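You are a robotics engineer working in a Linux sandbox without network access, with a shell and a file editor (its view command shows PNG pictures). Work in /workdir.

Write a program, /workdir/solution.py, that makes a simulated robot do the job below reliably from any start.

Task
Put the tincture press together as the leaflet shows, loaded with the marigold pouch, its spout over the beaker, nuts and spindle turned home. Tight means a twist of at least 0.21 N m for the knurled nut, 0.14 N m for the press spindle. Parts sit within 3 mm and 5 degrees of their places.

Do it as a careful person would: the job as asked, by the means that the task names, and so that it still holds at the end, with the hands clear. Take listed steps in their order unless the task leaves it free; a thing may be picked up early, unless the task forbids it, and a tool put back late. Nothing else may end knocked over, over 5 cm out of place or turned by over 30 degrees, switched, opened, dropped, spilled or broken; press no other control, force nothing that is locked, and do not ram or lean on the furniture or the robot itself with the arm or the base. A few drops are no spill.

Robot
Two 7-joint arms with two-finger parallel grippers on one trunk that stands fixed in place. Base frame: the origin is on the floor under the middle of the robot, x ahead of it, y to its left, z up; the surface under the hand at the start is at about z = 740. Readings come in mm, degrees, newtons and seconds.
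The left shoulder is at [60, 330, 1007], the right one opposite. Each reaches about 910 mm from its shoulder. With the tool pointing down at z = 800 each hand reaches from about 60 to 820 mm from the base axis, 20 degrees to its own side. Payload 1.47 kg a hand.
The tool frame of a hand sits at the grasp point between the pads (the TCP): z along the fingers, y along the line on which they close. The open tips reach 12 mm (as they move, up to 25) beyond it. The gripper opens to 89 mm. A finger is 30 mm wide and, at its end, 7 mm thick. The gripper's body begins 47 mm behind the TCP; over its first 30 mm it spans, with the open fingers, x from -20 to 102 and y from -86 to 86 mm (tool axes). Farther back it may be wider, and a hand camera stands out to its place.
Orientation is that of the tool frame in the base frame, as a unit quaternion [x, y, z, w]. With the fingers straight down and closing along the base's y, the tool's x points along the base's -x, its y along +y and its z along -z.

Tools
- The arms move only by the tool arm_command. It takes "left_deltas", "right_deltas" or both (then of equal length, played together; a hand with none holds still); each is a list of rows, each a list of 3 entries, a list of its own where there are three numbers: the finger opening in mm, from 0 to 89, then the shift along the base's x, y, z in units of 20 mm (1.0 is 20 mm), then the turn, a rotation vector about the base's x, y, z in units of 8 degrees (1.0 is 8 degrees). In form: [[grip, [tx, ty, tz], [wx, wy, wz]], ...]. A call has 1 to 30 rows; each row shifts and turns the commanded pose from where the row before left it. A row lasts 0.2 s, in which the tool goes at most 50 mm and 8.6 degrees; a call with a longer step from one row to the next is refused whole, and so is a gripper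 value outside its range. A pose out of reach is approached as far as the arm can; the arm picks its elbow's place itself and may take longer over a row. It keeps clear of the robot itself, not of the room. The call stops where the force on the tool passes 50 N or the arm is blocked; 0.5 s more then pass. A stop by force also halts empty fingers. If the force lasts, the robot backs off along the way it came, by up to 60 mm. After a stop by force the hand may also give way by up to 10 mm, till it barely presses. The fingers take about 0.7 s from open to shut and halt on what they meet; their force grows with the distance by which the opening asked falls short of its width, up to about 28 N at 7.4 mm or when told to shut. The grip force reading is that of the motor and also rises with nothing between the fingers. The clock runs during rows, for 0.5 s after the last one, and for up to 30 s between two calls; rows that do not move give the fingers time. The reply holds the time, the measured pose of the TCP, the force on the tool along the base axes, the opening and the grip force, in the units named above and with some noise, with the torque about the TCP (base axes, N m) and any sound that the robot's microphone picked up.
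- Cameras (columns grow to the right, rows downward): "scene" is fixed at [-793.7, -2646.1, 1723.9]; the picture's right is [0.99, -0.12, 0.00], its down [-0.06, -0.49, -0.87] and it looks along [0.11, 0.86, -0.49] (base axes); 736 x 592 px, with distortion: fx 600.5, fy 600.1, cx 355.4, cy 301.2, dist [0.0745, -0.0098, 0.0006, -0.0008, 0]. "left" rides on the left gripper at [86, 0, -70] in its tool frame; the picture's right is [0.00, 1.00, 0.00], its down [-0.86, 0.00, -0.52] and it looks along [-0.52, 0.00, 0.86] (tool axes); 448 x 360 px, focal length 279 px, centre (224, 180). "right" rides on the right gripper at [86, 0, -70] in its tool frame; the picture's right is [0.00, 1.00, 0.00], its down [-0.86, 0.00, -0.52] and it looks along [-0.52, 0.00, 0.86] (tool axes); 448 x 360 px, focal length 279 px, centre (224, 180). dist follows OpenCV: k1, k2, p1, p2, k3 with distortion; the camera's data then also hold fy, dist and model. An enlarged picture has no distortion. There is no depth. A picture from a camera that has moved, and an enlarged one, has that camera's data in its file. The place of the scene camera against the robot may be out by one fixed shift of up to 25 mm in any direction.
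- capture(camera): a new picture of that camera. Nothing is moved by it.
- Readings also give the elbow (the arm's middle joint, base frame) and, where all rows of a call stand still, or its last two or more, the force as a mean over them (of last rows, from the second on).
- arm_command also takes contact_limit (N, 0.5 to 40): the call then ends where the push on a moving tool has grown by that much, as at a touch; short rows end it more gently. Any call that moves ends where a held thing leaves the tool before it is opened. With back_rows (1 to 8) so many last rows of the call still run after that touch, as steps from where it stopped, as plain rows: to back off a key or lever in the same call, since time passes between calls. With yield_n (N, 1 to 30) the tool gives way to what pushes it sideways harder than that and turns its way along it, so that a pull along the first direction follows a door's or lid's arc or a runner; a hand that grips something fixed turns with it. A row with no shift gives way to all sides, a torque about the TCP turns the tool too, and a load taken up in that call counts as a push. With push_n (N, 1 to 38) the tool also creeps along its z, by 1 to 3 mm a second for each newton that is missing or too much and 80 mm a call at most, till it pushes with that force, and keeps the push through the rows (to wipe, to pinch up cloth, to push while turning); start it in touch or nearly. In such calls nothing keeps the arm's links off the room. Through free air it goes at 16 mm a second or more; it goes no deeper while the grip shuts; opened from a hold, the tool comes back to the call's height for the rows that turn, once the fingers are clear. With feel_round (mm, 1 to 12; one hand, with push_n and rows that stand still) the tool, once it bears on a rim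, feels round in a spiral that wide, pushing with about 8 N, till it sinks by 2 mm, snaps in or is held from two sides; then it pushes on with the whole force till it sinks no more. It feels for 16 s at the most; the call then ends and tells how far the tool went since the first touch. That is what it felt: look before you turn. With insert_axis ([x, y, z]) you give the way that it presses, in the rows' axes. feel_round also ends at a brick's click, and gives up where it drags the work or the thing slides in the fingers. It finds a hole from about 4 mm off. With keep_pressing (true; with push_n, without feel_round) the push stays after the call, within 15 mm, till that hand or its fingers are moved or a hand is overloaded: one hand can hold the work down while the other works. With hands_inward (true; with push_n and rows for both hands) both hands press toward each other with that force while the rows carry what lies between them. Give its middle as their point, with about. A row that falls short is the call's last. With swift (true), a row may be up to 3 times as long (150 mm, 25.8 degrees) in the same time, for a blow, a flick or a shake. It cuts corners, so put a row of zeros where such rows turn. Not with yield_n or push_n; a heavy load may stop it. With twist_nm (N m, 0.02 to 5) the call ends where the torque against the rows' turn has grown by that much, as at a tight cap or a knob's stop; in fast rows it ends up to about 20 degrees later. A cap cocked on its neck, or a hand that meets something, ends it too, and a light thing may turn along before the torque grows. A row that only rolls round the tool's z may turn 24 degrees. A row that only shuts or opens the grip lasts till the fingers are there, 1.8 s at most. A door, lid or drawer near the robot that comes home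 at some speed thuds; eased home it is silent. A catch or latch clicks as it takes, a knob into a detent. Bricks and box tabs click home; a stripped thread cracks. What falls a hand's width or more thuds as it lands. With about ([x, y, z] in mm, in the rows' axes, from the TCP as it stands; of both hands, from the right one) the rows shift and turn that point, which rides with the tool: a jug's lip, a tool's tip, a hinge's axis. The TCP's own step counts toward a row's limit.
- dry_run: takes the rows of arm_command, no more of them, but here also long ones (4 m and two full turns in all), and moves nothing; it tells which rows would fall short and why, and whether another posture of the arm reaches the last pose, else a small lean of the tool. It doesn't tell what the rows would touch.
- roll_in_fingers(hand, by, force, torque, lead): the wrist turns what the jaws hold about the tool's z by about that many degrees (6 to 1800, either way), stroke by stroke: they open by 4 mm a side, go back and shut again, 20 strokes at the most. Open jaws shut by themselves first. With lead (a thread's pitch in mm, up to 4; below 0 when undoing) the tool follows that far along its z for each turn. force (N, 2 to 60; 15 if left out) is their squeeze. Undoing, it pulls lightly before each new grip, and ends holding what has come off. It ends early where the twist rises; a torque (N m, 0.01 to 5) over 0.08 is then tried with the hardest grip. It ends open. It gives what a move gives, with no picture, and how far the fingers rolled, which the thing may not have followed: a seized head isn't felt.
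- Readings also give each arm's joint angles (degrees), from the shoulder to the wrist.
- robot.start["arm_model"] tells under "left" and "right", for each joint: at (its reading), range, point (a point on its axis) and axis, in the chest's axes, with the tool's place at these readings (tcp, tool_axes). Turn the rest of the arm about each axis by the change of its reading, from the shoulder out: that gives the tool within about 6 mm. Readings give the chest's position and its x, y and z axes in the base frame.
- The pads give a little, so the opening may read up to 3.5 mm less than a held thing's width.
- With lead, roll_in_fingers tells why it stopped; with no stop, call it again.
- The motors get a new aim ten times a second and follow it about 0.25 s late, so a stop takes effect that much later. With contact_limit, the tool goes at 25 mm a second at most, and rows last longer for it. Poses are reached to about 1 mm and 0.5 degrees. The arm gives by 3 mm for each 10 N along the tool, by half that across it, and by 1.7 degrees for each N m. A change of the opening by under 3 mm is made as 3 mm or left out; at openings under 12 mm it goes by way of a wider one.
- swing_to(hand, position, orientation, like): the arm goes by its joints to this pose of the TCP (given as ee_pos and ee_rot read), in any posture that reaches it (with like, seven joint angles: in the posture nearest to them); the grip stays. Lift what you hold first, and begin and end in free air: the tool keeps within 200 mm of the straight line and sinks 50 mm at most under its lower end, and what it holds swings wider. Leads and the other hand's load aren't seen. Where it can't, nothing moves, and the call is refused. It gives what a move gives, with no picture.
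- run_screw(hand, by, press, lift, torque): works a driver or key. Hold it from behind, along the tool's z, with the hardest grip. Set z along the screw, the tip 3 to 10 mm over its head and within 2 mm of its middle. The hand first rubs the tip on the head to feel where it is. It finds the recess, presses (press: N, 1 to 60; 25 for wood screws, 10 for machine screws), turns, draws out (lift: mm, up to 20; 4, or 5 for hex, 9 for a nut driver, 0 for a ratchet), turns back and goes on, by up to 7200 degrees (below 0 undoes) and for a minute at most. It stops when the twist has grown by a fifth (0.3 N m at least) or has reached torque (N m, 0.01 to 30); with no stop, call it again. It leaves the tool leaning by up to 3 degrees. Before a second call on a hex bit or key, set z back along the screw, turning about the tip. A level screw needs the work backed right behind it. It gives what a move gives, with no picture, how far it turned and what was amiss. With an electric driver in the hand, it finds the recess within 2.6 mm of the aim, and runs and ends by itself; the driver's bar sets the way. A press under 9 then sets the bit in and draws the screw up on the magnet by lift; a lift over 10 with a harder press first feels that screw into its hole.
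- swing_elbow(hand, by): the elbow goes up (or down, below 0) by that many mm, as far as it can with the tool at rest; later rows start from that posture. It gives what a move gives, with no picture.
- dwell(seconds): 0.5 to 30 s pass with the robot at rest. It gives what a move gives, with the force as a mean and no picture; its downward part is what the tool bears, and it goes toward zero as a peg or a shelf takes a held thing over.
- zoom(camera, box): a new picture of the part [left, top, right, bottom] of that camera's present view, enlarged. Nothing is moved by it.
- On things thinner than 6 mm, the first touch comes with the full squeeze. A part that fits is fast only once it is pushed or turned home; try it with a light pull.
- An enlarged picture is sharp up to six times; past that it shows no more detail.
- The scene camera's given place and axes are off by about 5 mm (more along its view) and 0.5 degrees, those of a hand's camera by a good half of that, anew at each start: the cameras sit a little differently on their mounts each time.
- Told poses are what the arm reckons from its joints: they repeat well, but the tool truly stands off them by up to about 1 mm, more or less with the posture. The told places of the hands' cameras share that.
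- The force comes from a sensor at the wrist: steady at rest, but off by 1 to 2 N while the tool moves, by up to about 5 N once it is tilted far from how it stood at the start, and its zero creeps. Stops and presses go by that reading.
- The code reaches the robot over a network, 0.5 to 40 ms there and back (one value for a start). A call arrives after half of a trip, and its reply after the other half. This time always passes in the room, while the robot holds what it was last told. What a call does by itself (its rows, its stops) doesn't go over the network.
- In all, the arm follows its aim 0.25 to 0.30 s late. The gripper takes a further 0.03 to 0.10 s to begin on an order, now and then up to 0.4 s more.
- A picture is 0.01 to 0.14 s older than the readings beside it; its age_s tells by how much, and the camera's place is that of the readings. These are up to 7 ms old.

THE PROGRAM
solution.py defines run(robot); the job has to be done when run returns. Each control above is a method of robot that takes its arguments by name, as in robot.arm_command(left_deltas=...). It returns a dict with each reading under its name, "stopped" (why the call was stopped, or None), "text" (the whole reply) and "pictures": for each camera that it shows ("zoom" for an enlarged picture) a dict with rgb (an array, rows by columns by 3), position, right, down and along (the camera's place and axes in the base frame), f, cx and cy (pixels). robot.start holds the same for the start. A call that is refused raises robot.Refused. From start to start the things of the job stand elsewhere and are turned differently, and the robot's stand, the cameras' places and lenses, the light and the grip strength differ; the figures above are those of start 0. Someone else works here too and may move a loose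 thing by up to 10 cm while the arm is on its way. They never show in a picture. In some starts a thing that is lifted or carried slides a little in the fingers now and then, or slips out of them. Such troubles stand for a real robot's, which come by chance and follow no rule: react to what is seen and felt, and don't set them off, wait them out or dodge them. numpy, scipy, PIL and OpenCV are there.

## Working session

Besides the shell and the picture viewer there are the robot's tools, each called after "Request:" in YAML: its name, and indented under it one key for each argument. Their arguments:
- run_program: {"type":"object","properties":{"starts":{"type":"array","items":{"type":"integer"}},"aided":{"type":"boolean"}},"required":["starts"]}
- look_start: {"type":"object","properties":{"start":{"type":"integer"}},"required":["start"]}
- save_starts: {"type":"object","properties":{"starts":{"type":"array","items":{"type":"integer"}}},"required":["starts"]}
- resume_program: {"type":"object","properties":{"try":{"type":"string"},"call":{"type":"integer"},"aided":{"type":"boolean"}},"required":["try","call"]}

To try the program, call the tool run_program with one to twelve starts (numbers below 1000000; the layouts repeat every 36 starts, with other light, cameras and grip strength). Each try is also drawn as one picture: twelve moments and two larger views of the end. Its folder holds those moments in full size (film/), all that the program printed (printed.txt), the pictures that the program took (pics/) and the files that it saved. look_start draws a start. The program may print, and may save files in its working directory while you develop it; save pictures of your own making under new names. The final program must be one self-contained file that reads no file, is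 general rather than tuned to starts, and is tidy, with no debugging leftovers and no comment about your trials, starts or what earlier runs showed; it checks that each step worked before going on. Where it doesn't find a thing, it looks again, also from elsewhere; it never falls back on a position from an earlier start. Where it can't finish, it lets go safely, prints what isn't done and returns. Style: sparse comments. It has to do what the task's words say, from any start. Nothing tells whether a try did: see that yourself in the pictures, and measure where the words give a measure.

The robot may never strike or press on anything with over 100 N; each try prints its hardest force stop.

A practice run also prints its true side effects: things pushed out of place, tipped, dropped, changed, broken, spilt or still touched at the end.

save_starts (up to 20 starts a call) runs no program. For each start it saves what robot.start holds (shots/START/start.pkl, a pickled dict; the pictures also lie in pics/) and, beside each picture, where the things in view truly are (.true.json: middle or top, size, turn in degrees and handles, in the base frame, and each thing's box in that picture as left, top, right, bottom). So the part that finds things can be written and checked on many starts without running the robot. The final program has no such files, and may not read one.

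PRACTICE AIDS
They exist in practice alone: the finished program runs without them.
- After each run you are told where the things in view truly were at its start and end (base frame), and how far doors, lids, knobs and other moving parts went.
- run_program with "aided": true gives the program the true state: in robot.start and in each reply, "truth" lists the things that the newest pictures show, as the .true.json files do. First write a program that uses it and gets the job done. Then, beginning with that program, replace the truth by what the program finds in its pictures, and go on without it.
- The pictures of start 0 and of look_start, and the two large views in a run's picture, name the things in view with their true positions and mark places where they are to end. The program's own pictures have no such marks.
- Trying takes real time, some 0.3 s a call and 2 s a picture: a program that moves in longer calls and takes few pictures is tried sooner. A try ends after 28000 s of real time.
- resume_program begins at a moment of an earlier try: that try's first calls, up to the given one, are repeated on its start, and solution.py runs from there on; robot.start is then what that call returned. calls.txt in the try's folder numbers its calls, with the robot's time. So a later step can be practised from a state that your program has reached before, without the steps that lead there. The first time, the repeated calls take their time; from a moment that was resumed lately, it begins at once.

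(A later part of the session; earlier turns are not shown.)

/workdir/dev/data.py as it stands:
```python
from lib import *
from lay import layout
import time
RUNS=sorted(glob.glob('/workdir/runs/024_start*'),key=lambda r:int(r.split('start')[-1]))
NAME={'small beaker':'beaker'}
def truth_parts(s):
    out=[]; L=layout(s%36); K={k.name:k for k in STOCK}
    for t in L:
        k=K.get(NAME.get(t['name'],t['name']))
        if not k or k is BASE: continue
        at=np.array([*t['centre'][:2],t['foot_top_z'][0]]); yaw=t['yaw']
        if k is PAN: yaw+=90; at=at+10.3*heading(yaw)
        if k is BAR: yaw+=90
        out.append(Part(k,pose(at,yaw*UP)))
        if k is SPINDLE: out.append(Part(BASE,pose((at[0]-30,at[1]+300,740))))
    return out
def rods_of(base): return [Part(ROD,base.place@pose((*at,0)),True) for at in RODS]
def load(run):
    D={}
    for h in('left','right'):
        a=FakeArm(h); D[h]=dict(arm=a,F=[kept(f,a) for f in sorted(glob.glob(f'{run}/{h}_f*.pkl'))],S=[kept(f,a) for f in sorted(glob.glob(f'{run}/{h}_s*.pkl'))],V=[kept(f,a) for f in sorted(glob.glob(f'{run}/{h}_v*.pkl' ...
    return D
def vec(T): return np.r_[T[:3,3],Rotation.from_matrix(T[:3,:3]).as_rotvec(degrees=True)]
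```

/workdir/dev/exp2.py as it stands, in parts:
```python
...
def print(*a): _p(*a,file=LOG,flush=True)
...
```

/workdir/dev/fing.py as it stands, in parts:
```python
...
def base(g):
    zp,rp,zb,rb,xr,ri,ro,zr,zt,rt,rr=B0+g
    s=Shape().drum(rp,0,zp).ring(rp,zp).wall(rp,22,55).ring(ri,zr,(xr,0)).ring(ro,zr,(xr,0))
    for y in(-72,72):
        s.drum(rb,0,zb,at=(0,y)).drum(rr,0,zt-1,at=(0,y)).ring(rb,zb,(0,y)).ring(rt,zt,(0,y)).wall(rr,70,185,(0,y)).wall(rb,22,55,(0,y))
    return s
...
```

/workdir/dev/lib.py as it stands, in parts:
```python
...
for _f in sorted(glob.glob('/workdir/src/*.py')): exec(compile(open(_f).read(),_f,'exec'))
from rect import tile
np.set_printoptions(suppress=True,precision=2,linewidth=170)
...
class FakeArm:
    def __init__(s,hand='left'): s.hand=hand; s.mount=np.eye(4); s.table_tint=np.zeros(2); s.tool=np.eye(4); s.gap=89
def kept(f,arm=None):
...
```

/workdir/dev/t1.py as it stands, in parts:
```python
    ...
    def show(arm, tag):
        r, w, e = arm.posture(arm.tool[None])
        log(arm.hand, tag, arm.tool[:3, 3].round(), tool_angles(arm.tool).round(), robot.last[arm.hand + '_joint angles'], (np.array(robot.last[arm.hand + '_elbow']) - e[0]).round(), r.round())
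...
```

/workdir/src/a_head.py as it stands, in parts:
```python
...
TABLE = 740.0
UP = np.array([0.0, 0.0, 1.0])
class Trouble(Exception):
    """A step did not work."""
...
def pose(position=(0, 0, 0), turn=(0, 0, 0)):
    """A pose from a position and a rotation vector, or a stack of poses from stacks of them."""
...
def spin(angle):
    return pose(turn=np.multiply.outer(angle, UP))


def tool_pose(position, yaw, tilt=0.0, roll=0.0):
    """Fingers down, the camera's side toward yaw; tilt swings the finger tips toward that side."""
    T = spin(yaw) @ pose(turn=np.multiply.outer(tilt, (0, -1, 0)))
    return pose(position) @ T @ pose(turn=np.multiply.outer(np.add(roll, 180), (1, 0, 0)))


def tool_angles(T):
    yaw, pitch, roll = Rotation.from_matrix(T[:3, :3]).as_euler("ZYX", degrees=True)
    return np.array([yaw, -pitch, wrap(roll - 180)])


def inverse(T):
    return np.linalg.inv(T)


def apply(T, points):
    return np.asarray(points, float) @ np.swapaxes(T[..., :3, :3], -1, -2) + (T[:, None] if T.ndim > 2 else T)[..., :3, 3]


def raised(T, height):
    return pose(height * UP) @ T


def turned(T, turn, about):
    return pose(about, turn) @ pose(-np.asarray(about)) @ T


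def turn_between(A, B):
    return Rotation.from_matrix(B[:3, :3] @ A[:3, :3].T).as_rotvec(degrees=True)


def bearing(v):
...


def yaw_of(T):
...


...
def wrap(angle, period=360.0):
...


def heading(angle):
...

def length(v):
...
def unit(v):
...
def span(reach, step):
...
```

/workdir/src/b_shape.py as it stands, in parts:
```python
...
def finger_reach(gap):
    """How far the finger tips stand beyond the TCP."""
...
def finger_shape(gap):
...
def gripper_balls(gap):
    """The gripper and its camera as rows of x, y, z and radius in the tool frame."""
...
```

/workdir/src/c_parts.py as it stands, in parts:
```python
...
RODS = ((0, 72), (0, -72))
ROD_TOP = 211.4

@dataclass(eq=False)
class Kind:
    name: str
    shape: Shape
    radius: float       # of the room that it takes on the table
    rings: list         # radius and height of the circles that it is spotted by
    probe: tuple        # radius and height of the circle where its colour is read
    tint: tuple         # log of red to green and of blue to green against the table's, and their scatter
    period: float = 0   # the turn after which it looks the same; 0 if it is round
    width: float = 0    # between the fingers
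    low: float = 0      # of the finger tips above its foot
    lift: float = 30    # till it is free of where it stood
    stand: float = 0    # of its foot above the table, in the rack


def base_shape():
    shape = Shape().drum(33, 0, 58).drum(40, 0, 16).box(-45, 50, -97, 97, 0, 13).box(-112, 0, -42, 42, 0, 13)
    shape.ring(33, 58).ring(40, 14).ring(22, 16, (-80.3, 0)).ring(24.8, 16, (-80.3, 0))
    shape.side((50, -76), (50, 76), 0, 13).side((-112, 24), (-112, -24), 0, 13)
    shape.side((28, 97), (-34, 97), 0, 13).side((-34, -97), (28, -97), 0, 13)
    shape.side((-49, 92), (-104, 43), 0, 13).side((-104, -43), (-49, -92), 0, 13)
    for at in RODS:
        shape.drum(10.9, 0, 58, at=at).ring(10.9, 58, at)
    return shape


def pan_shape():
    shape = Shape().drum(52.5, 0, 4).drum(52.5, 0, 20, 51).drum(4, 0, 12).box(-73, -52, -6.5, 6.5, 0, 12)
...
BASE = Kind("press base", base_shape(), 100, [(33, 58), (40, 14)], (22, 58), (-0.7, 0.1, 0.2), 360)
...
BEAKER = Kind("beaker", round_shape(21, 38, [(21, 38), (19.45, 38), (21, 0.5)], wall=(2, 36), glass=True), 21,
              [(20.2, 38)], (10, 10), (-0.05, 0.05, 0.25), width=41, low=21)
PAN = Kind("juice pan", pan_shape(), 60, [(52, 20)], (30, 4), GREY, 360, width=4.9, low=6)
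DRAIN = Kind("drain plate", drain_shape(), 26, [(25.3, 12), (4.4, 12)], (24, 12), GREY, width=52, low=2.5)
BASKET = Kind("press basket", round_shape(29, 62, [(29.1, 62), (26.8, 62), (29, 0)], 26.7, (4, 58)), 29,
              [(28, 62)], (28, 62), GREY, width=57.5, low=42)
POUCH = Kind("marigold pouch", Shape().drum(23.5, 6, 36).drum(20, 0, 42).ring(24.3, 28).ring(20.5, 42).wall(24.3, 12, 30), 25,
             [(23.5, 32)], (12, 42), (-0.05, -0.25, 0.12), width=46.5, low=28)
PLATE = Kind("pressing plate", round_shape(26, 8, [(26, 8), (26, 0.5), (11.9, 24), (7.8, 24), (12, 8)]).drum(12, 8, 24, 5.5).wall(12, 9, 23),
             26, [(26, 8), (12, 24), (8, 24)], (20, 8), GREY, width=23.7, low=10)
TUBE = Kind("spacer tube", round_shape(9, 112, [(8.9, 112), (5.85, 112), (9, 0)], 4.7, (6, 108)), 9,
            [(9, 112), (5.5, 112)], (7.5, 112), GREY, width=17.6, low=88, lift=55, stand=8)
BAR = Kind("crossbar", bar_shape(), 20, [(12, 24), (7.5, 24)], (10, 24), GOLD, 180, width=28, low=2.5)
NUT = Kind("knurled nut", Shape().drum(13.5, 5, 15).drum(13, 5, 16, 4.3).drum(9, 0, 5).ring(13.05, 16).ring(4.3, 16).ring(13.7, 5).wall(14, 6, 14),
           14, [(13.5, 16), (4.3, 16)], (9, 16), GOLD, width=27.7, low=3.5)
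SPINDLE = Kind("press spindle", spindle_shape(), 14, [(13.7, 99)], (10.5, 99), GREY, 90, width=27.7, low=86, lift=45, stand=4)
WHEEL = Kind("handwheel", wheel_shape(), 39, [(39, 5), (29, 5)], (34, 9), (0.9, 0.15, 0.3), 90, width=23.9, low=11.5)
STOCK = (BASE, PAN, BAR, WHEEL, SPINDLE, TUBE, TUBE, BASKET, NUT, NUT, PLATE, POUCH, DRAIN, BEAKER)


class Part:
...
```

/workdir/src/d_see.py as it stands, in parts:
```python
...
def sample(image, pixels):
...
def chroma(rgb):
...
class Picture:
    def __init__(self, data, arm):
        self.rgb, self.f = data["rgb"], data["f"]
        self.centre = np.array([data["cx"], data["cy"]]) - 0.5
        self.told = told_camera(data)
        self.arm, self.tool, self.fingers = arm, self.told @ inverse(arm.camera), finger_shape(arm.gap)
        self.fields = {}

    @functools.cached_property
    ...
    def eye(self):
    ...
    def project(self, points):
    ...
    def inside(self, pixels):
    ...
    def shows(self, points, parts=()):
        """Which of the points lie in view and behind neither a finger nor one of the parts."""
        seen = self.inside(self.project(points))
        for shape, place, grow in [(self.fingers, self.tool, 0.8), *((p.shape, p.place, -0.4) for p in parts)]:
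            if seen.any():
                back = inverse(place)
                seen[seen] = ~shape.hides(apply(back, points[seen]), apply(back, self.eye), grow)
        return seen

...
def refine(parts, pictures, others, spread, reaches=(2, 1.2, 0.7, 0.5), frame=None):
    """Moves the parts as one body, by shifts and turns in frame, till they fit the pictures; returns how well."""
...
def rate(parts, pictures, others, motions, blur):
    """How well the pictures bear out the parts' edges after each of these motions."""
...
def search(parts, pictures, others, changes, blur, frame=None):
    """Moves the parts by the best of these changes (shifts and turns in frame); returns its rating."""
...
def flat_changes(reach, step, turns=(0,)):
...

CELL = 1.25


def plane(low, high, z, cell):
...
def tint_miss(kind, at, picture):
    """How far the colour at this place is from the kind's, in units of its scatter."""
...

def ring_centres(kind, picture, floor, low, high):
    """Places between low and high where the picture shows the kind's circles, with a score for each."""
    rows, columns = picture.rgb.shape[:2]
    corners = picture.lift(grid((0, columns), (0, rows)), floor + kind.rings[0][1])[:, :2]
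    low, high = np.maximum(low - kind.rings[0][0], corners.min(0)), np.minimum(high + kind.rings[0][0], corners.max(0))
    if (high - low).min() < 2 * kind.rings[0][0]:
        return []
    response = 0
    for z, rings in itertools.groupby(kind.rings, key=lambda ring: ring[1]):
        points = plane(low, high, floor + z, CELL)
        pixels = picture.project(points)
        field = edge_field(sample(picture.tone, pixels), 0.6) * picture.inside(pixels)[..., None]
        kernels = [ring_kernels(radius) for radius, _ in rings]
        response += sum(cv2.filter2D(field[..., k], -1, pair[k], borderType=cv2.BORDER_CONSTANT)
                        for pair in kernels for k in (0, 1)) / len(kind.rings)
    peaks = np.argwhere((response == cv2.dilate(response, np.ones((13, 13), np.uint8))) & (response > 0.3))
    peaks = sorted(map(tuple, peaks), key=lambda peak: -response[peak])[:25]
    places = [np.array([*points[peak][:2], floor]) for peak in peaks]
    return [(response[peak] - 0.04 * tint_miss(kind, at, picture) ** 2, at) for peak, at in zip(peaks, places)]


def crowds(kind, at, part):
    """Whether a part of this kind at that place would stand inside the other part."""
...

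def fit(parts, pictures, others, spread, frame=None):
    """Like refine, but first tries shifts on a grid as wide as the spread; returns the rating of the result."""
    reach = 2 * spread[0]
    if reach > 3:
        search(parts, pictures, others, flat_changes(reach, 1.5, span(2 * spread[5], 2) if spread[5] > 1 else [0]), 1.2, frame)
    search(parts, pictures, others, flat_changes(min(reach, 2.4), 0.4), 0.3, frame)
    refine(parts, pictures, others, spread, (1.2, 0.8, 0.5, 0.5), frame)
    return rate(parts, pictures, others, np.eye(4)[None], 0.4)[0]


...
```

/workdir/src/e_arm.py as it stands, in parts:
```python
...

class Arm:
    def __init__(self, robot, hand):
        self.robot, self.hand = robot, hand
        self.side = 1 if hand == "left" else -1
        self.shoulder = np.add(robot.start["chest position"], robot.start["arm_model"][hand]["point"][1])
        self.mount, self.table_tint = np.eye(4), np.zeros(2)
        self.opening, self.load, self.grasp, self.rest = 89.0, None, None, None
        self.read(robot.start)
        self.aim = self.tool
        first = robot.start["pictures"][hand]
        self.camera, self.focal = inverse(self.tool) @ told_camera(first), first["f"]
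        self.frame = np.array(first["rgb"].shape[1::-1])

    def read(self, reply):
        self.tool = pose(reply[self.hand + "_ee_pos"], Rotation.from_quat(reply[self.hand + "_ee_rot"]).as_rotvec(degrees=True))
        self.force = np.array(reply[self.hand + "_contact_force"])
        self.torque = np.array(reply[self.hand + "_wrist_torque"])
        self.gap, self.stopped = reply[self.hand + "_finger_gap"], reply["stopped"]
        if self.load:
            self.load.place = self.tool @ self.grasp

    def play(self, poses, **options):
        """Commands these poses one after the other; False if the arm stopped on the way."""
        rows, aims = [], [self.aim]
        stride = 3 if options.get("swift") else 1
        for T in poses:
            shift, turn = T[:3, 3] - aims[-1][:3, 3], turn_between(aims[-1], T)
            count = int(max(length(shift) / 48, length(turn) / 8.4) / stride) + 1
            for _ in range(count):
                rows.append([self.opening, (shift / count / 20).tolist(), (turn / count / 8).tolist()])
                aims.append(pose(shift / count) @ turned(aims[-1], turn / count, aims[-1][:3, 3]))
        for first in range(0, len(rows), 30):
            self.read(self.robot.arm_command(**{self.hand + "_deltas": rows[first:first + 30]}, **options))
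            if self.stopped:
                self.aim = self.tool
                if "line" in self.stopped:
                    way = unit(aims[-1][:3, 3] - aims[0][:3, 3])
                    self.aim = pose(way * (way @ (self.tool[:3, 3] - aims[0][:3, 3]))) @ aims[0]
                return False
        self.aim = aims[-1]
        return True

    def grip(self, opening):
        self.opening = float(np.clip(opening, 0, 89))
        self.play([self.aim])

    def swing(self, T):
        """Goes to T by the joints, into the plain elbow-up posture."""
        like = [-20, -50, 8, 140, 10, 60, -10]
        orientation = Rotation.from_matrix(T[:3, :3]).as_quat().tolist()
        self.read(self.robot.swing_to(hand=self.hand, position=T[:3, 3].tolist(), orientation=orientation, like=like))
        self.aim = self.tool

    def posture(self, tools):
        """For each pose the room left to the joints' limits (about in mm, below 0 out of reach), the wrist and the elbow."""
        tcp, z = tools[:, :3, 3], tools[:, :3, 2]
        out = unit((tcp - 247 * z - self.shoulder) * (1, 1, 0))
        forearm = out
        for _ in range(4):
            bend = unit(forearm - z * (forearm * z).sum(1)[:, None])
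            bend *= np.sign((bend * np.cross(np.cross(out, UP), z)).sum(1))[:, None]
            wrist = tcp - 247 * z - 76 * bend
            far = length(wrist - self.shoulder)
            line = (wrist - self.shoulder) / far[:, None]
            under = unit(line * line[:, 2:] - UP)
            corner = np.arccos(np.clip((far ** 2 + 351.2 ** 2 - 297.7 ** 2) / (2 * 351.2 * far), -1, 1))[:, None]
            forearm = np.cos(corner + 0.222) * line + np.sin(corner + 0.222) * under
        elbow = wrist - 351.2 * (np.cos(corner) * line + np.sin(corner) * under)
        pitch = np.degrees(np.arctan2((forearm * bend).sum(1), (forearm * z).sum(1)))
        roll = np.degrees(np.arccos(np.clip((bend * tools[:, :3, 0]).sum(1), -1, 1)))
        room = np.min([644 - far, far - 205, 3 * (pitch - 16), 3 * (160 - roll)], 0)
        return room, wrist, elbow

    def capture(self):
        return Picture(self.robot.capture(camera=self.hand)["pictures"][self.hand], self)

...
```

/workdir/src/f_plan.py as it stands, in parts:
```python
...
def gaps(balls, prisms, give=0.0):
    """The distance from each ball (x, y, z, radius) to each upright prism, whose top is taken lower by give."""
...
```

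View /tmp/a.png

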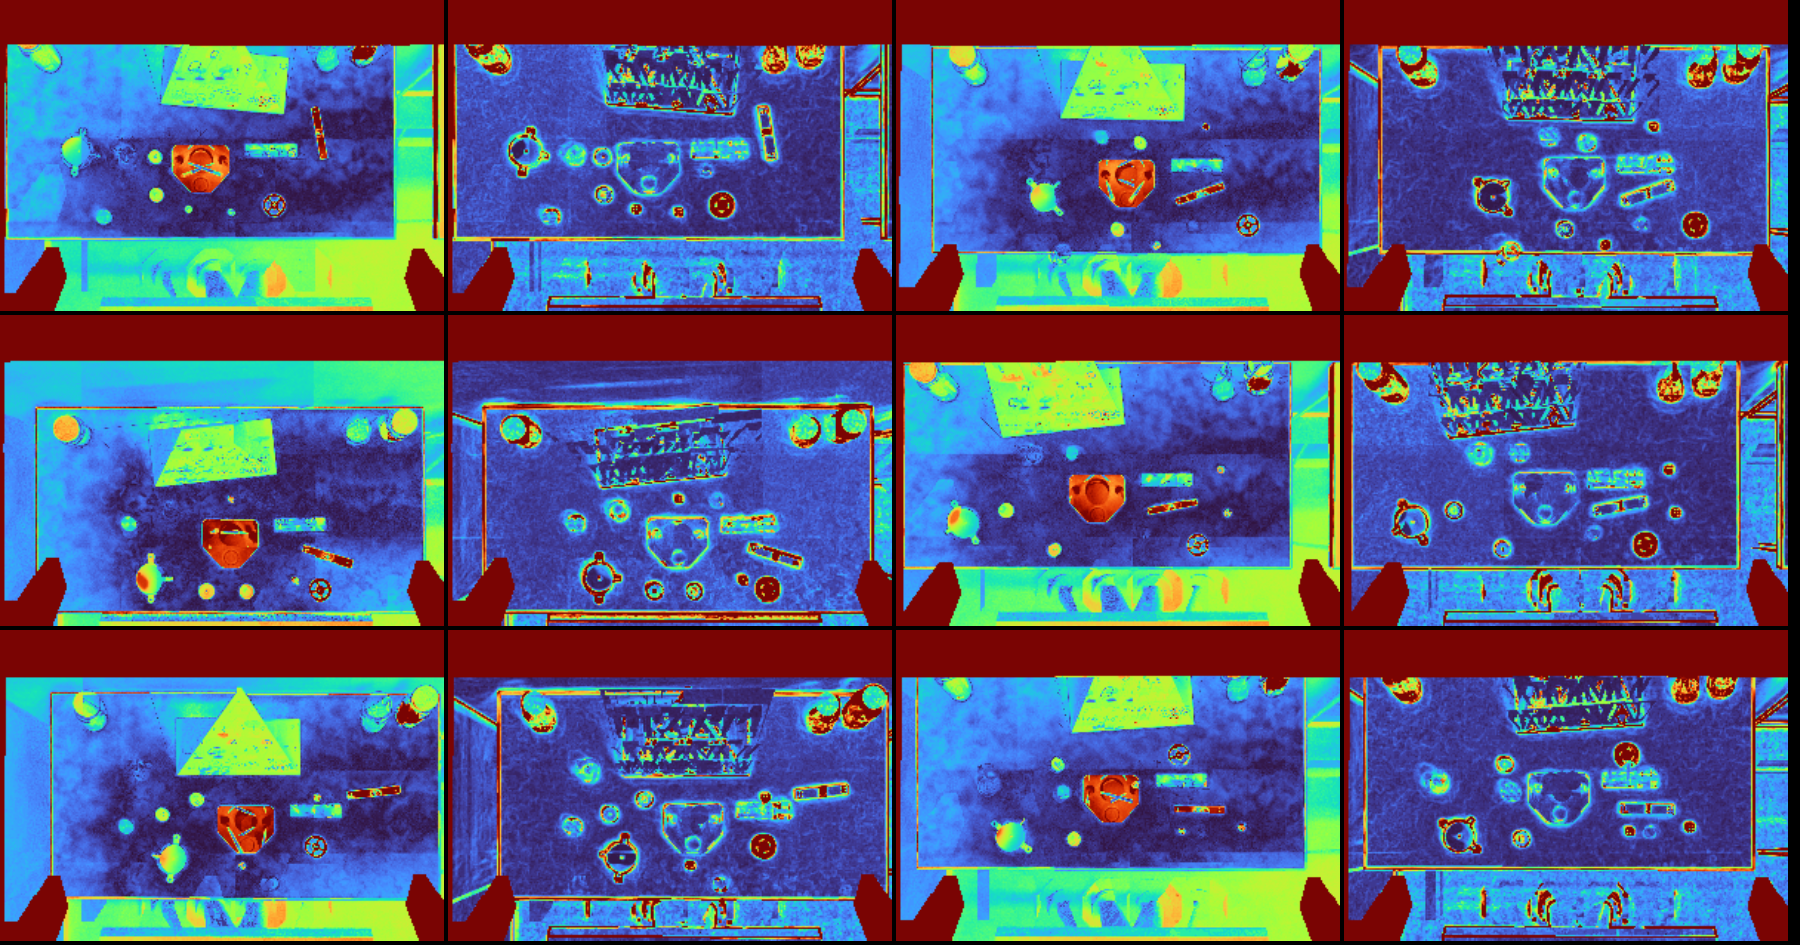

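```bash
cd /workdir && python - <<'E'
p='src/d_see.py'; s=open(p).read()
s=s.replace('''        self.arm, self.tool, self.fingers = arm, self.told @ inverse(arm.camera), finger_shape(arm.gap)
''','''        self.arm, self.tool, self.fingers = arm, self.told @ inverse(arm.camera), finger_shape(arm.gap)
        self.load, self.grasp = arm.load, arm.grasp
''')
s=s.replace('''        """Which of the points lie in view and behind neither a finger nor one of the parts."""
        seen = self.inside(self.project(points))
        for shape, place, grow in [(self.fingers, self.tool, 0.8), *((p.shape, p.place, -0.4) for p in parts)]:
''','''        """Which of the points lie in view and behind neither the fingers, what they hold, nor one of the parts."""
        seen = self.inside(self.project(points))
        solids = [(self.fingers, self.tool, 0.8), *((part.shape, part.place, -0.4) for part in parts)]
        if self.load and self.load not in parts:
            solids.append((self.load.shape, self.tool @ self.grasp, 1.5))
        for shape, place, grow in solids:
''')
a=s.index("def fit(")
s=s[:a]+'''def rating(parts, pictures, others, blur=0.4):
    return rate(parts, pictures, others, np.eye(4)[None], blur)[0]


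def locate(part, pictures, others, reach):
    """Fits an upright part that stands within reach of where it is thought to be; returns its rating."""
    turning = bool(part.kind.period)
    search([part], pictures, others, flat_changes(reach, 1.5, span(6, 3) if turning else [0]), 1.2)
    search([part], pictures, others, flat_changes(2.4, 0.4), 0.3)
    refine([part], pictures, others, (1, 1, 0, 0, 0, 2 * turning), (1.2, 0.8, 0.5, 0.5))
    return rating([part], pictures, others)


def face(part, pictures, blur):
    """Turns a part to the yaw that its edges bear out best."""
    places = part.place @ spin(np.arange(0, part.kind.period or 1, 3))
    part.place = max(places, key=lambda place: rating([Part(part.kind, place)], pictures, [], blur))


def spot(kind, pictures, others, low, high):
    """Likely parts of this kind between the corners low and high, as pairs of a score and a part."""
    marks = [(*mark, picture) for picture in pictures for mark in ring_centres(kind, picture, low, high)]
    tried, found = [], []
    for _, at, picture in sorted(marks, key=lambda mark: -mark[0]):
        if len(tried) == 5 or any(length(at - old) < 8 for old in tried) or any(crowds(kind, at, other) for other in others):
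            continue
        tried.append(at)
        part = Part(kind, pose(at))
        face(part, [picture], 1.5)
        top = at + kind.probe[1] * UP + kind.probe[0] * heading(np.arange(0, 360, 45))
        fits = []
        for view in pictures:
            if view.shows(top, others).mean() > 0.7:
                seen = Part(kind, part.place)
                refine([seen], [view], others, (3, 3, 0, 0, 0, 3 * bool(kind.period)), (4, 2, 1.2))
                shift = inverse(part.place) @ seen.place
                fits.append((rating([seen], [view], others, 0.6), tint_miss(kind, seen.at, view), *shift[:3, 3], yaw_of(shift)))
        if fits:
            typical = np.median(fits, 0)
            part.place = part.place @ pose(typical[2:5], typical[5] * UP)
            found.append((typical[0] - 0.02 * np.min(fits, 0)[1] ** 2, part))
    return found


def take_stock(kinds, pictures, known, low=NEAR_CORNER, high=FAR_CORNER):
    """Parts of these kinds, the clearest first; what the pictures don't show is left out."""
    candidates = [candidate for kind in dict.fromkeys(kinds) for candidate in spot(kind, pictures, known, low, high)]
    wanted, found = list(kinds), []
    for score, part in sorted(candidates, key=lambda candidate: -candidate[0]):
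        if score > 0.42 and part.kind in wanted and not any(crowds(part.kind, part.at, other) for other in found):
            log("spotted", part.kind.name, score, part.at, yaw_of(part.place))  # DEV
            wanted.remove(part.kind)
            found.append(part)
    return found


def table_tint(pictures):
    points = plane((480, -300), (700, 300), TABLE, 8).reshape(-1, 3)
    return np.median(np.vstack([chroma(sample(view.rgb, view.project(points)))[view.shows(points)] for view in pictures]), 0)


def bare_table(cells, pictures):
    """Which cells belong to the stretch of smooth, table-coloured surface that the pictures show."""
    points, bare = cells.reshape(-1, 3), False
    for picture in pictures:
        pixels, smooth = picture.project(points), cv2.GaussianBlur(picture.rgb, (0, 0), 1.2)
        texture = cv2.morphologyEx(np.log(smooth + np.float32(4)), cv2.MORPH_GRADIENT, np.ones((9, 9), np.uint8))
        plain = length(chroma(sample(smooth, pixels)) - picture.arm.table_tint) < 0.17
        bare = bare | (picture.shows(points) & plain & (sample(texture, pixels).max(1) < 0.2))
    labels, _ = ndimage.label(ndimage.binary_opening(bare.reshape(cells.shape[:2]), np.ones((3, 3))))
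    return labels == np.bincount(labels.ravel(), minlength=2)[1:].argmax() + 1


'''
s=s.replace("CELL = 1.25\n","CELL = 1.25\nNEAR_CORNER, FAR_CORNER = np.array([140, -700]), np.array([1060, 720])\n")
s=s.replace("def ring_centres(kind, picture, floor, low, high):","def ring_centres(kind, picture, low, high):")
s=s.replace('''    rows, columns = picture.rgb.shape[:2]
    corners''','''    (rows, columns), floor = picture.rgb.shape[:2], TABLE + kind.stand
    corners''')
open(p,'w').write(s)

p='src/c_parts.py'; s=open(p).read()
s=s.replace('''STOCK = (BASE, PAN, BAR, WHEEL, SPINDLE, TUBE, TUBE, BASKET, NUT, NUT, PLATE, POUCH, DRAIN, BEAKER)
''','''

@dataclass(eq=False)
class Step:
    kind: Kind
    onto: Kind
    seat: tuple         # of its foot in the frame of that part, where it is let go
    depth: float        # that it slides on
    sink: float = 0     # that it goes on from there, by its weight or its thread
    pitch: float = 0
    tight: float = 0    # N m


LEAFLET = (
    Step(BEAKER, BASE, (-80.3, 0, 14), 3),
    Step(PAN, BASE, (0, 0, 58), ROD_TOP - 58),
    Step(DRAIN, PAN, (0, 0, 4), 8),
    Step(BASKET, DRAIN, (0, 0, 0), 12),
    Step(POUCH, BASKET, (0, 0, 34), 28, 22),
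    Step(PLATE, BASKET, (0, 0, 54), 8),
    *(Step(TUBE, BASE, (*at, 63), ROD_TOP - 63) for at in RODS),
    Step(BAR, BASE, (0, 0, 175), ROD_TOP - 175),
    *(Step(NUT, BASE, (*at, 198.5), ROD_TOP - 198.5, 7.5, 1.25, 0.21) for at in RODS),
    Step(SPINDLE, BAR, (0, 0, -34), 58, 11, 3, 0.14),
    Step(WHEEL, SPINDLE, (0, 0, 99), 16),
)
''')
s=s.replace("width=27.7, low=86, lift=45","width=27.7, low=83, lift=45").replace("width=17.6, low=88","width=17.6, low=91")
open(p,'w').write(s)

p='src/e_arm.py'; s=open(p).read()
a=s.index("    def read("); b=s.index("    def posture(")
s=s[:a]+'''    def read(self, reply):
        self.tool = pose(reply[self.hand + "_ee_pos"], Rotation.from_quat(reply[self.hand + "_ee_rot"]).as_rotvec(degrees=True))
        self.force = np.array(reply.get(self.hand + "_mean force", reply[self.hand + "_contact_force"]))
        self.torque = np.array(reply[self.hand + "_wrist_torque"])
        self.gap, self.joints, self.stopped = reply[self.hand + "_finger_gap"], reply[self.hand + "_joint angles"], reply["stopped"]
        if self.load:
            self.load.place = self.tool @ self.grasp

    def row(self, A, B):
        return [self.opening, ((B - A)[:3, 3] / 20).tolist(), (turn_between(A, B) / 8).tolist()]

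    def play(self, poses, **options):
        """Commands these poses one after the other; False if the arm stopped on the way."""
        aims, stride = [self.aim], 3 if options.get("swift") else 1
        for T in poses:
            last = aims[-1]
            shift, turn = (T - last)[:3, 3], turn_between(last, T)
            count = int(max(length(shift) / 48, length(turn) / 8.4) / stride) + 1
            aims += [pose(k / count * shift) @ turned(last, k / count * turn, last[:3, 3]) for k in range(1, count + 1)]
        rows = [self.row(*pair) for pair in itertools.pairwise(aims)]
        for first in range(0, len(rows), 30):
            self.read(self.robot.arm_command(**{self.hand + "_deltas": rows[first:first + 30]}, **options))
            if self.stopped:
                self.aim = self.tool
                if "row's line" in self.stopped:
                    way = unit((aims[-1] - aims[0])[:3, 3])
                    self.aim = pose(way * (way @ (self.tool - aims[0])[:3, 3])) @ aims[0]
                return False
        self.aim = aims[-1]
        return True

    def can_follow(self, poses):
        poses = [self.aim, *poses[::-1][::1 + len(poses) // 30][::-1]]
        reply = self.robot.dry_run(**{self.hand + "_deltas": [self.row(*pair) for pair in itertools.pairwise(poses)]})
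        log("DRY", reply["text"]) if "fall short" in reply["text"] else None  # DEV
        return "fall short" not in reply["text"]

    def move(self, poses):
        """Goes through poses that should be free, and comes to rest."""
        if not self.play([*poses, poses[-1]]) or length((self.tool - self.aim)[:3, 3]) > 4:
            self.aim = self.tool
            raise Trouble(f"the {self.hand} arm was stopped on its way")

    def corrected(self, T):
        """The aim that brings the tool to T, given what it now falls short of its aim."""
        return self.aim @ inverse(self.tool) @ T

    def descend(self, distance, limit, gently=(0, 0)):
        """Goes down till it feels limit newtons, at a creep over so many mm at the start and the end; True at a touch."""
        depths = [0.0]
        while depths[-1] < distance:
            creep = depths[-1] < gently[0] or depths[-1] >= distance - gently[1]
            depths.append(min(depths[-1] + 1, distance) if creep else min(depths[-1] + 4.5, distance - gently[1]))
        if not self.play([raised(self.aim, -depth) for depth in depths[1:]] or [self.aim], contact_limit=limit):
            if "as much as was asked" not in self.stopped:
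                raise Trouble(f"the {self.hand} arm was stopped on its way down")
            return True
        return False

    def grip(self, opening):
        self.opening = float(np.clip(opening, 0, 89))
        self.play([self.aim])

    def holds(self, kind):
        return abs(self.gap - kind.width) < 2.6

    def swing(self, T):
        """Goes to T by the joints, into the plain elbow-up posture."""
        like = [-20, -50, 8, 140, 10, 60, -10]
        orientation = Rotation.from_matrix(T[:3, :3]).as_quat().tolist()
        self.read(self.robot.swing_to(hand=self.hand, position=T[:3, 3].tolist(), orientation=orientation, like=like))
        self.aim = self.tool

    def coordinates(self, T):
        """Position, yaw, tilt and roll, with the yaw counted on from the arm's own bearing as the wrist does."""
        (yaw, tilt, roll), out = tool_angles(T), bearing(T[:3, 3] - self.shoulder)
        return np.array([*T[:3, 3], out + wrap(yaw - out), tilt, roll])

'''+s[b:]
s=s.replace("self.opening, self.load, self.grasp, self.rest = 89.0, None, None, None","self.opening, self.load, self.grasp = 89.0, None, None\n        self.rest = tool_pose((340, 410 * self.side, 1130), 0, 20)")
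s=s.replace('''        room = np.min([644 - far,''','''        room = np.min([REACH - far,''').replace("class Arm:","REACH = 644  # from the shoulder to the wrist\n\n\nclass Arm:")
s=s.replace('''    def capture(self):''','''    def within_reach(self, tools):
        """The poses, drawn in toward the shoulder where they are too far out."""
        for _ in range(4):
            out = self.posture(tools)[1] - self.shoulder
            tools = pose(-unit(out * (1, 1, 0)) * np.maximum(length(out) - REACH + 5, 0)[:, None]) @ tools
        return tools

    def capture(self):''')
open(p,'w').write(s)

p='src/f_plan.py'; s=open(p).read()
s=s.rstrip()+'''


def block(x0, x1, y0, y1, top):
    return [(x0 + x1) / 2, (y0 + y1) / 2, 0, abs(x1 - x0) / 2, abs(y1 - y0) / 2, 0, 0, top]


def clearance(arm, tools, balls, prisms, give=0.0):
    """For each pose and each prism near by, the least distance from the balls that the tool carries and from the forearm."""
    _, wrist, elbow = arm.posture(tools)
    links = wrist[:, None] + np.array([0, 0.25, 0.5])[:, None] * (elbow - wrist)[:, None]
    centres = np.concatenate([apply(tools, balls[:, :3]), links], 1)
    radii = np.broadcast_to(np.append(balls[:, 3], [60, 55, 55])[:, None], (*centres.shape[:2], 1))
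    balls = np.concatenate([centres, radii], -1)
    near = gaps(balls[:, ::5].reshape(-1, 4), prisms).min(0) < 120
    near[0] = True
    return np.vstack([gaps(batch, prisms[near], give).min(1) for batch in np.array_split(balls, 1 + len(tools) // 40)])


def route(arm, goal, prisms):
    """Poses that lead up, across and down to the goal, as low as the prisms allow."""
    balls = gripper_balls(max(arm.gap, arm.opening))
    if arm.load:
        underside = apply(arm.grasp, arm.load.shape.underside())
        balls = np.vstack([balls, np.column_stack([underside, np.zeros(len(underside))])])
    start, end = arm.coordinates(arm.aim), arm.coordinates(goal)
    for height in np.arange(min(start[2], end[2]), 1220, 20):
        corners = np.array([start, start, end, end])
        corners[1:3, 2] = np.maximum(corners[1:3, 2], height)
        if length((end - start)[:2]) < 3 and length((end - start)[3:]) < 3:
            corners[1:3] = end
        legs = [np.linspace(a, b, 2 + int(max(length((b - a)[:3]) / 44, length((b - a)[3:]) / 7.8)))
                for a, b in itertools.pairwise(corners)]
        path, across = np.vstack(legs), np.repeat([False, True, False], [len(leg) for leg in legs])
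        tools = arm.within_reach(tool_pose(path[:, :3], *path[:, 3:].T))
        drawn_in = length(tools[:, :3, 3] - path[:, :3]) > 3
        free = clearance(arm, tools, balls, prisms).min(1)
        if free[across].min() > 18 and (free[drawn_in] > 8).all() and arm.posture(tools)[0].min() > -3:
            repeated = np.append(True, length(np.diff(path, axis=0)) < 0.01)
            return list(tools[~repeated | (np.roll(repeated, -1) < np.roll(repeated, 1))]) or [tools[-1]]
    raise Trouble(f"the {arm.hand} arm has no free way")


# ---------------------------------------------------------------- choosing a hold

@functools.cache
def holds_of(kind):
    """The poses of the tool, in a part's frame, in which it may hold the part, and a cost for each."""
    tilts = (-10, -5, 0, 5, 10, 15) if kind is PAN else (-20, -10, 0, 5, 10, 15, 20, 25, 30, 36, 42)
    holds, costs = [], []
    for tilt in tilts:
        # The part's axis crosses the pads near their lower corner, and that corner stays at the kind's height.
        inset = np.clip(4 / np.tan(np.radians(max(abs(tilt), 1))), 6, 15) * (1 if tilt >= 0 else -1)
        hold = tool_pose((-inset, 0, kind.low), 0, tilt) @ pose((15 * np.sign(inset), 0, -finger_reach(kind.width)))
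        if kind is PAN:
            ways = [(spin(angle) @ pose((50.8, 0, 0)) @ spin(turn), abs(tilt))
                    for angle in (0, 25, 50, 130, 150, -150, -130, -50, -25) for turn in (90, -90)]
        elif kind is BAR:
            ways = [(pose((0, along, 0)) @ spin(90), abs(along) / 3) for along in (0, -25, 25)]
        else:
            ways = [(np.eye(4), 0)]
        holds += [way @ hold for way, _ in ways]
        costs += [cost + (tilt / 10) ** 2 * (2 if tilt < 0 else 1) for _, cost in ways]
    return np.array(holds), np.array(costs)


def likenesses(kind):
    """The turns that leave a part of this kind as it was."""
    return spin(np.arange(0, 360, kind.period or 10))


def opening_for(kind):
    return kind.width + 16


def strain(arm, tools, gap, prisms, rise):
    """What each of these poses costs for being near things or near the end of the reach, also when raised by rise."""
    flat = tools.reshape(-1, 4, 4)
    room = np.minimum(arm.posture(flat)[0], arm.posture(raised(flat, rise))[0])
    turn = wrap(yaw_of(flat) - bearing(flat[:, :3, 3] - arm.shoulder))
    able = (room > 6) & (np.abs(turn) < 150) & (arm.side * flat[:, 1, 3] > -260)
    cost = np.full(len(flat), np.inf)
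    if able.any():
        free = np.maximum(clearance(arm, flat[able], gripper_balls(gap), prisms, 4), 0.1)
        cramped = np.where(free.min(1) > 3.5, (300 / free ** 2).sum(1), np.inf)
        cost[able] = cramped + 150 / (room[able] + 5) + (turn[able] / 80) ** 2
    return cost.reshape(tools.shape[:-2])


def stroke_strain(arm, tools, pivot, sweep, gap, prisms):
    """The highest strain on the way when each of these poses is turned clockwise about the pivot by sweep."""
    return np.max([strain(arm, turned(tools, -angle * UP, pivot), gap, prisms, 0) for angle in np.arange(0, sweep + 1, 30)], 0)


class Station:
    """A place where a part is taken or left, with the strain of each arm, hold and turn of the part there."""

    def __init__(self, arms, kind, place, prisms, gap, rise, sweep=0):
        self.places = place @ likenesses(kind)
        tools = self.places @ holds_of(kind)[0][:, None]
        self.costs = np.array([strain(arm, tools, gap, prisms, rise) for arm in arms])
        if sweep:
            self.costs += np.array([stroke_strain(arm, tools, place[:3, 3], sweep, gap, prisms) for arm in arms]) / 3


def best_carry(kind, source, target):
    """The cheapest way from one station to another: its cost, the arm's number, the hold and the part's two poses."""
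    holds, costs = holds_of(kind)
    total = source.costs.min(2) + target.costs.min(2) + costs
    best = np.unravel_index(total.argmin(), total.shape)
    return total[best], best[0], holds[best[1]], *(station.places[station.costs[best].argmin()] for station in (source, target))


'''
open(p,'w').write(s)
E
cat > dev/t5.py <<'E'
from t2 import *
import types
log=lambda *a:None
def fake_robot(s):
    st=pickle.load(open(f'/workdir/shots/{s}/start.pkl','rb')); return types.SimpleNamespace(start=st)
if __name__=='__main__':
  for s in range(int(sys.argv[1]),int(sys.argv[2])):
    r=fake_robot(s); arms=[Arm(r,h) for h in('left','right')]; parts=truth_parts(s); base=[p for p in parts if p.kind is BASE][0]; parts+=rods_of(base)
    ax=base.at; fix=[block(-100,110,-280,280,1080),block(ax[0]+8,ax[0]+52,ax[1]-150,ax[1]-325,748),block(ax[0]+5,ax[0]+55,ax[1]-275,ax[1]-325,776)]
    line=f'{s:2d} {ax[:2]} '; t0=time.process_time()
    for st in LEAFLET:
        k=st.kind; onto=[p for p in parts if p.kind is st.onto][0]; seat=onto.place@pose(st.seat); best=None
        for part in [p for p in parts if p.kind is k and not p.seated]:
            prisms=np.vstack([fix]+[p.shape.prisms(p.place) for p in parts if p is not part])
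            a=Station(arms,k,part.place,prisms,opening_for(k),k.lift); b=Station(arms,k,seat,prisms,k.width+9,base.at[2]+ROD_TOP+20-seat[2,3] if k not in(SPINDLE,WHEEL) else st.depth+25,60*bool(st.pitch))
            c=best_carry(k,a,b)
            if best is None or c[0]<best[0][0]: best=c,part,a.costs.min(),b.costs.min()
        if best is None: line+='none '; continue
        c,part,ma,mb=best; line+=f"{k.name.split()[-1][:4]} {'LR'[c[1]]}{tool_angles(c[2])[1]:.0f}:{c[0]:.0f}"+(f'!!({ma:.0f},{mb:.0f})' if c[0]>70 else '')+' '
        part.place=raised(c[4],-st.sink); part.seated=True
    print(line,f'{time.process_time()-t0:.0f}s',flush=True)
E
cd dev; sed -i "s/^from rect import tile/from rect import tile\ndef log(*a): pass/" lib.py; sed -i "s/s.gap=89$/s.gap=89; s.load=s.grasp=None/" lib.py;  sed -i "s/^NAME=/STOCK=(BASE,*(st.kind for st in LEAFLET))\nNAME=/" data.py
export OMP_NUM_THREADS=1; (python t5.py 0 18 > /tmp/o1 2>&1 & python t5.py 18 36 > /tmp/o2 2>&1; wait; cat /tmp/o1 /tmp/o2)
```

```text
 0 [558. -80.] beak L-0:7 pan R-0:10 plat R-0:30 bask L5:9 pouc L5:15 plat L5:17 tube R15:14 tube R15:14 cros R-0:9 nut R5:9 nut R-0:12 spin R-0:7 hand R-0:11  2s
 1 [558. -30.] beak L-0:6 pan R-0:10 plat L-0:27 bask L5:7 pouc L5:16 plat L-0:16 tube R15:14 tube R15:14 cros R-0:6 nut L5:14 nut R-10:21 spin R-0:8 hand R-0:12  2s
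 2 [708. -30.] beak R10:9 pan L-10:inf!!(1,13) plat R30:69 bask R25:20 pouc L25:31 plat L25:27 tube R30:21 tube R20:17 cros L-20:inf!!(inf,6) nut L15:14 nut R15:16 spin L-20:inf!!(2,7) hand R20:17  1s
 3 [658. -30.] beak R-0:9 pan L-5:25 plat L25:37 bask L10:17 pouc L15:20 plat R10:19 tube R25:18 tube R15:14 cros R15:13 nut L10:11 nut R10:12 spin R15:15 hand R20:15  1s
 4 [508.  70.] beak R-0:8 pan L-0:13 plat L-0:25 bask R5:7 pouc L5:16 plat L-0:16 tube L15:14 tube L15:14 cros L-0:5 nut L-10:11 nut R10:22 spin R5:9 hand R5:10  2s
 5 [608.  70.] beak L5:8 pan L-0:16 plat L-0:29 bask L-0:8 pouc L5:15 plat L-0:18 tube L15:15 tube R15:14 cros R-10:13 nut L-0:9 nut L25:23 spin R25:16 hand L15:11  1s
 6 [558. -30.] beak R-10:8 pan R-0:11 plat L-0:27 bask L5:9 pouc L5:15 plat R-0:16 tube R15:14 tube R15:14 cros R10:21 nut L-0:9 nut R-0:15 spin R-0:8 hand R-0:12  2s
 7 [708. -30.] beak R5:8 pan L-10:inf!!(2,13) plat R25:36 bask L30:21 pouc L25:31 plat L25:28 tube R30:21 tube R20:17 cros R30:22 nut L15:14 nut R42:65 spin L-20:inf!!(2,7) hand R20:16  1s
 8 [658. 120.] beak R15:13 pan L-5:21 plat L-0:30 bask L5:9 pouc L10:17 plat L-0:18 tube L15:16 tube R25:17 cros L-20:inf!!(3,4) nut L-0:11 nut L15:15 spin L36:33 hand L5:10  1s
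 9 [658.  70.] beak R10:10 pan L-5:21 plat L5:30 bask L5:10 pouc L5:18 plat L10:19 tube L25:19 tube R20:16 cros L25:20 nut L10:10 nut R15:13 spin R36:27 hand R20:19  1s
10 [708.  20.] beak R10:11 pan L-10:27 plat L25:37 bask L25:19 pouc L20:29 plat L15:25 tube R36:26 tube R25:17 cros L-20:inf!!(inf,6) nut L15:13 nut R15:15 spin L-20:inf!!(2,6) hand L20:18  1s
11 [658. -80.] beak R-0:14 pan R-5:23 plat R-0:30 bask L30:20 pouc L15:25 plat R15:32 tube R20:17 tube R15:14 cros R25:23 nut L15:13 nut R30:25 spin R10:11 hand R10:14  1s
12 [508.  70.] beak R-0:7 pan L-0:12 plat L-0:27 bask L-0:7 pouc L-10:15 plat L-0:16 tube L15:14 tube L15:14 cros R15:13 nut L-0:10 nut R-10:16 spin R5:9 hand L-0:8  2s
13 [608.  20.] beak L-0:6 pan R-5:21 plat L-0:28 bask L5:9 pouc L5:16 plat L-0:18 tube R20:17 tube R15:14 cros L10:9 nut R15:16 nut R5:13 spin R10:13 hand L5:10  1s
14 [608. -30.] beak R-0:15 pan R5:20 plat L25:39 bask L5:11 pouc L10:16 plat R-0:18 tube R15:15 tube R15:13 cros R10:12 nut R10:14 nut R-0:13 spin R10:10 hand R10:13  1s
15 [508.  70.] beak R-0:7 pan L-0:14 plat L-0:29 bask L-0:6 pouc L5:14 plat R-0:16 tube L15:14 tube L15:14 cros R5:8 nut L-0:9 nut L-0:11 spin R5:9 hand R5:10  2s
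16 [658.  70.] beak L-0:6 pan L-5:21 plat L5:30 bask L10:12 pouc L10:16 plat L10:19 tube L25:19 tube R20:16 cros L15:32 nut L5:10 nut L15:13 spin R36:27 hand R25:18  1s
17 [608.  20.] beak L-0:6 pan L-5:20 plat R25:48 bask R5:9 pouc L10:17 plat L-0:18 tube R20:17 tube R15:13 cros L15:10 nut L-0:10 nut R10:11 spin R10:13 hand R15:13  2s
18 [658.  20.] beak L-0:7 pan L-10:inf!!(2,9) plat L5:35 bask L10:13 pouc L10:17 plat L10:20 tube R25:20 tube R15:15 cros R15:16 nut L5:10 nut R20:16 spin R30:22 hand R15:15  1s
19 [558.  20.] beak L-0:7 pan L-0:14 plat L-0:27 bask L5:9 pouc L5:15 plat R-0:17 tube L15:15 tube R15:14 cros L5:7 nut R5:12 nut R10:12 spin R5:9 hand R10:12  1s
20 [558. -80.] beak L5:8 pan R-0:11 plat L5:28 bask L5:9 pouc L10:17 plat R5:18 tube R15:14 tube R15:14 cros R-0:9 nut R-0:10 nut R-0:11 spin R-0:7 hand R-0:10  2s
21 [558.  70.] beak R5:8 pan L-0:12 plat L-0:28 bask L-0:8 pouc L5:14 plat L-0:16 tube L15:14 tube R15:14 cros R10:8 nut L-0:9 nut R10:11 spin R15:11 hand R10:13  2s
22 [658. 120.] beak L5:8 pan L-5:23 plat L5:43 bask L5:10 pouc L10:16 plat L5:16 tube L15:16 tube R25:17 cros L-20:inf!!(inf,4) nut L10:12 nut R15:16 spin L36:33 hand L20:16  1s
23 [708.  20.] beak L5:9 pan L-10:27 plat R25:51 bask L25:20 pouc L15:24 plat L15:23 tube R36:26 tube R25:17 cros R36:28 nut L15:15 nut R15:15 spin L-20:inf!!(2,6) hand L20:19  1s
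24 [458.  20.] beak R-0:8 pan R-5:24 plat R-0:27 bask L-0:7 pouc L-10:15 plat L-0:17 tube L15:14 tube L15:13 cros R5:11 nut L-0:9 nut R-0:12 spin R-0:7 hand R-20:20  2s
25 [708.  20.] beak L10:8 pan L-10:35 plat L25:37 bask L25:20 pouc L15:24 plat L15:25 tube R36:26 tube R25:17 cros R36:27 nut L15:13 nut R15:15 spin L-20:inf!!(2,6) hand R25:19  1s
26 [558. -80.] beak L-0:6 pan R-0:12 plat L5:29 bask L5:10 pouc L10:17 plat R5:17 tube R15:14 tube R15:14 cros R-0:9 nut R-0:10 nut R-0:11 spin R-0:7 hand R-10:13  2s
27 [608. -30.] beak R-10:14 pan R-5:24 plat L25:40 bask L5:10 pouc L10:16 plat R10:22 tube R15:15 tube R15:13 cros R-0:9 nut L10:14 nut R5:14 spin R10:10 hand R10:10  1s
28 [458.  20.] beak R-0:7 pan R-0:9 plat L-0:29 bask L-0:6 pouc L-10:15 plat R-0:16 tube L15:14 tube L15:13 cros L-0:6 nut L-0:11 nut R-20:20 spin R-0:7 hand R-0:9  2s
Traceback (most recent call last):
  File "/workdir/dev/t5.py", line 12, in <module>
    k=st.kind; onto=[p for p in parts if p.kind is st.onto][0]; seat=onto.place@pose(st.seat); best=None
                    ~~~~~~~~~~~~~~~~~~~~~~~~~~~~~~~~~~~~~~~^^^
IndexError: list index out of range
```

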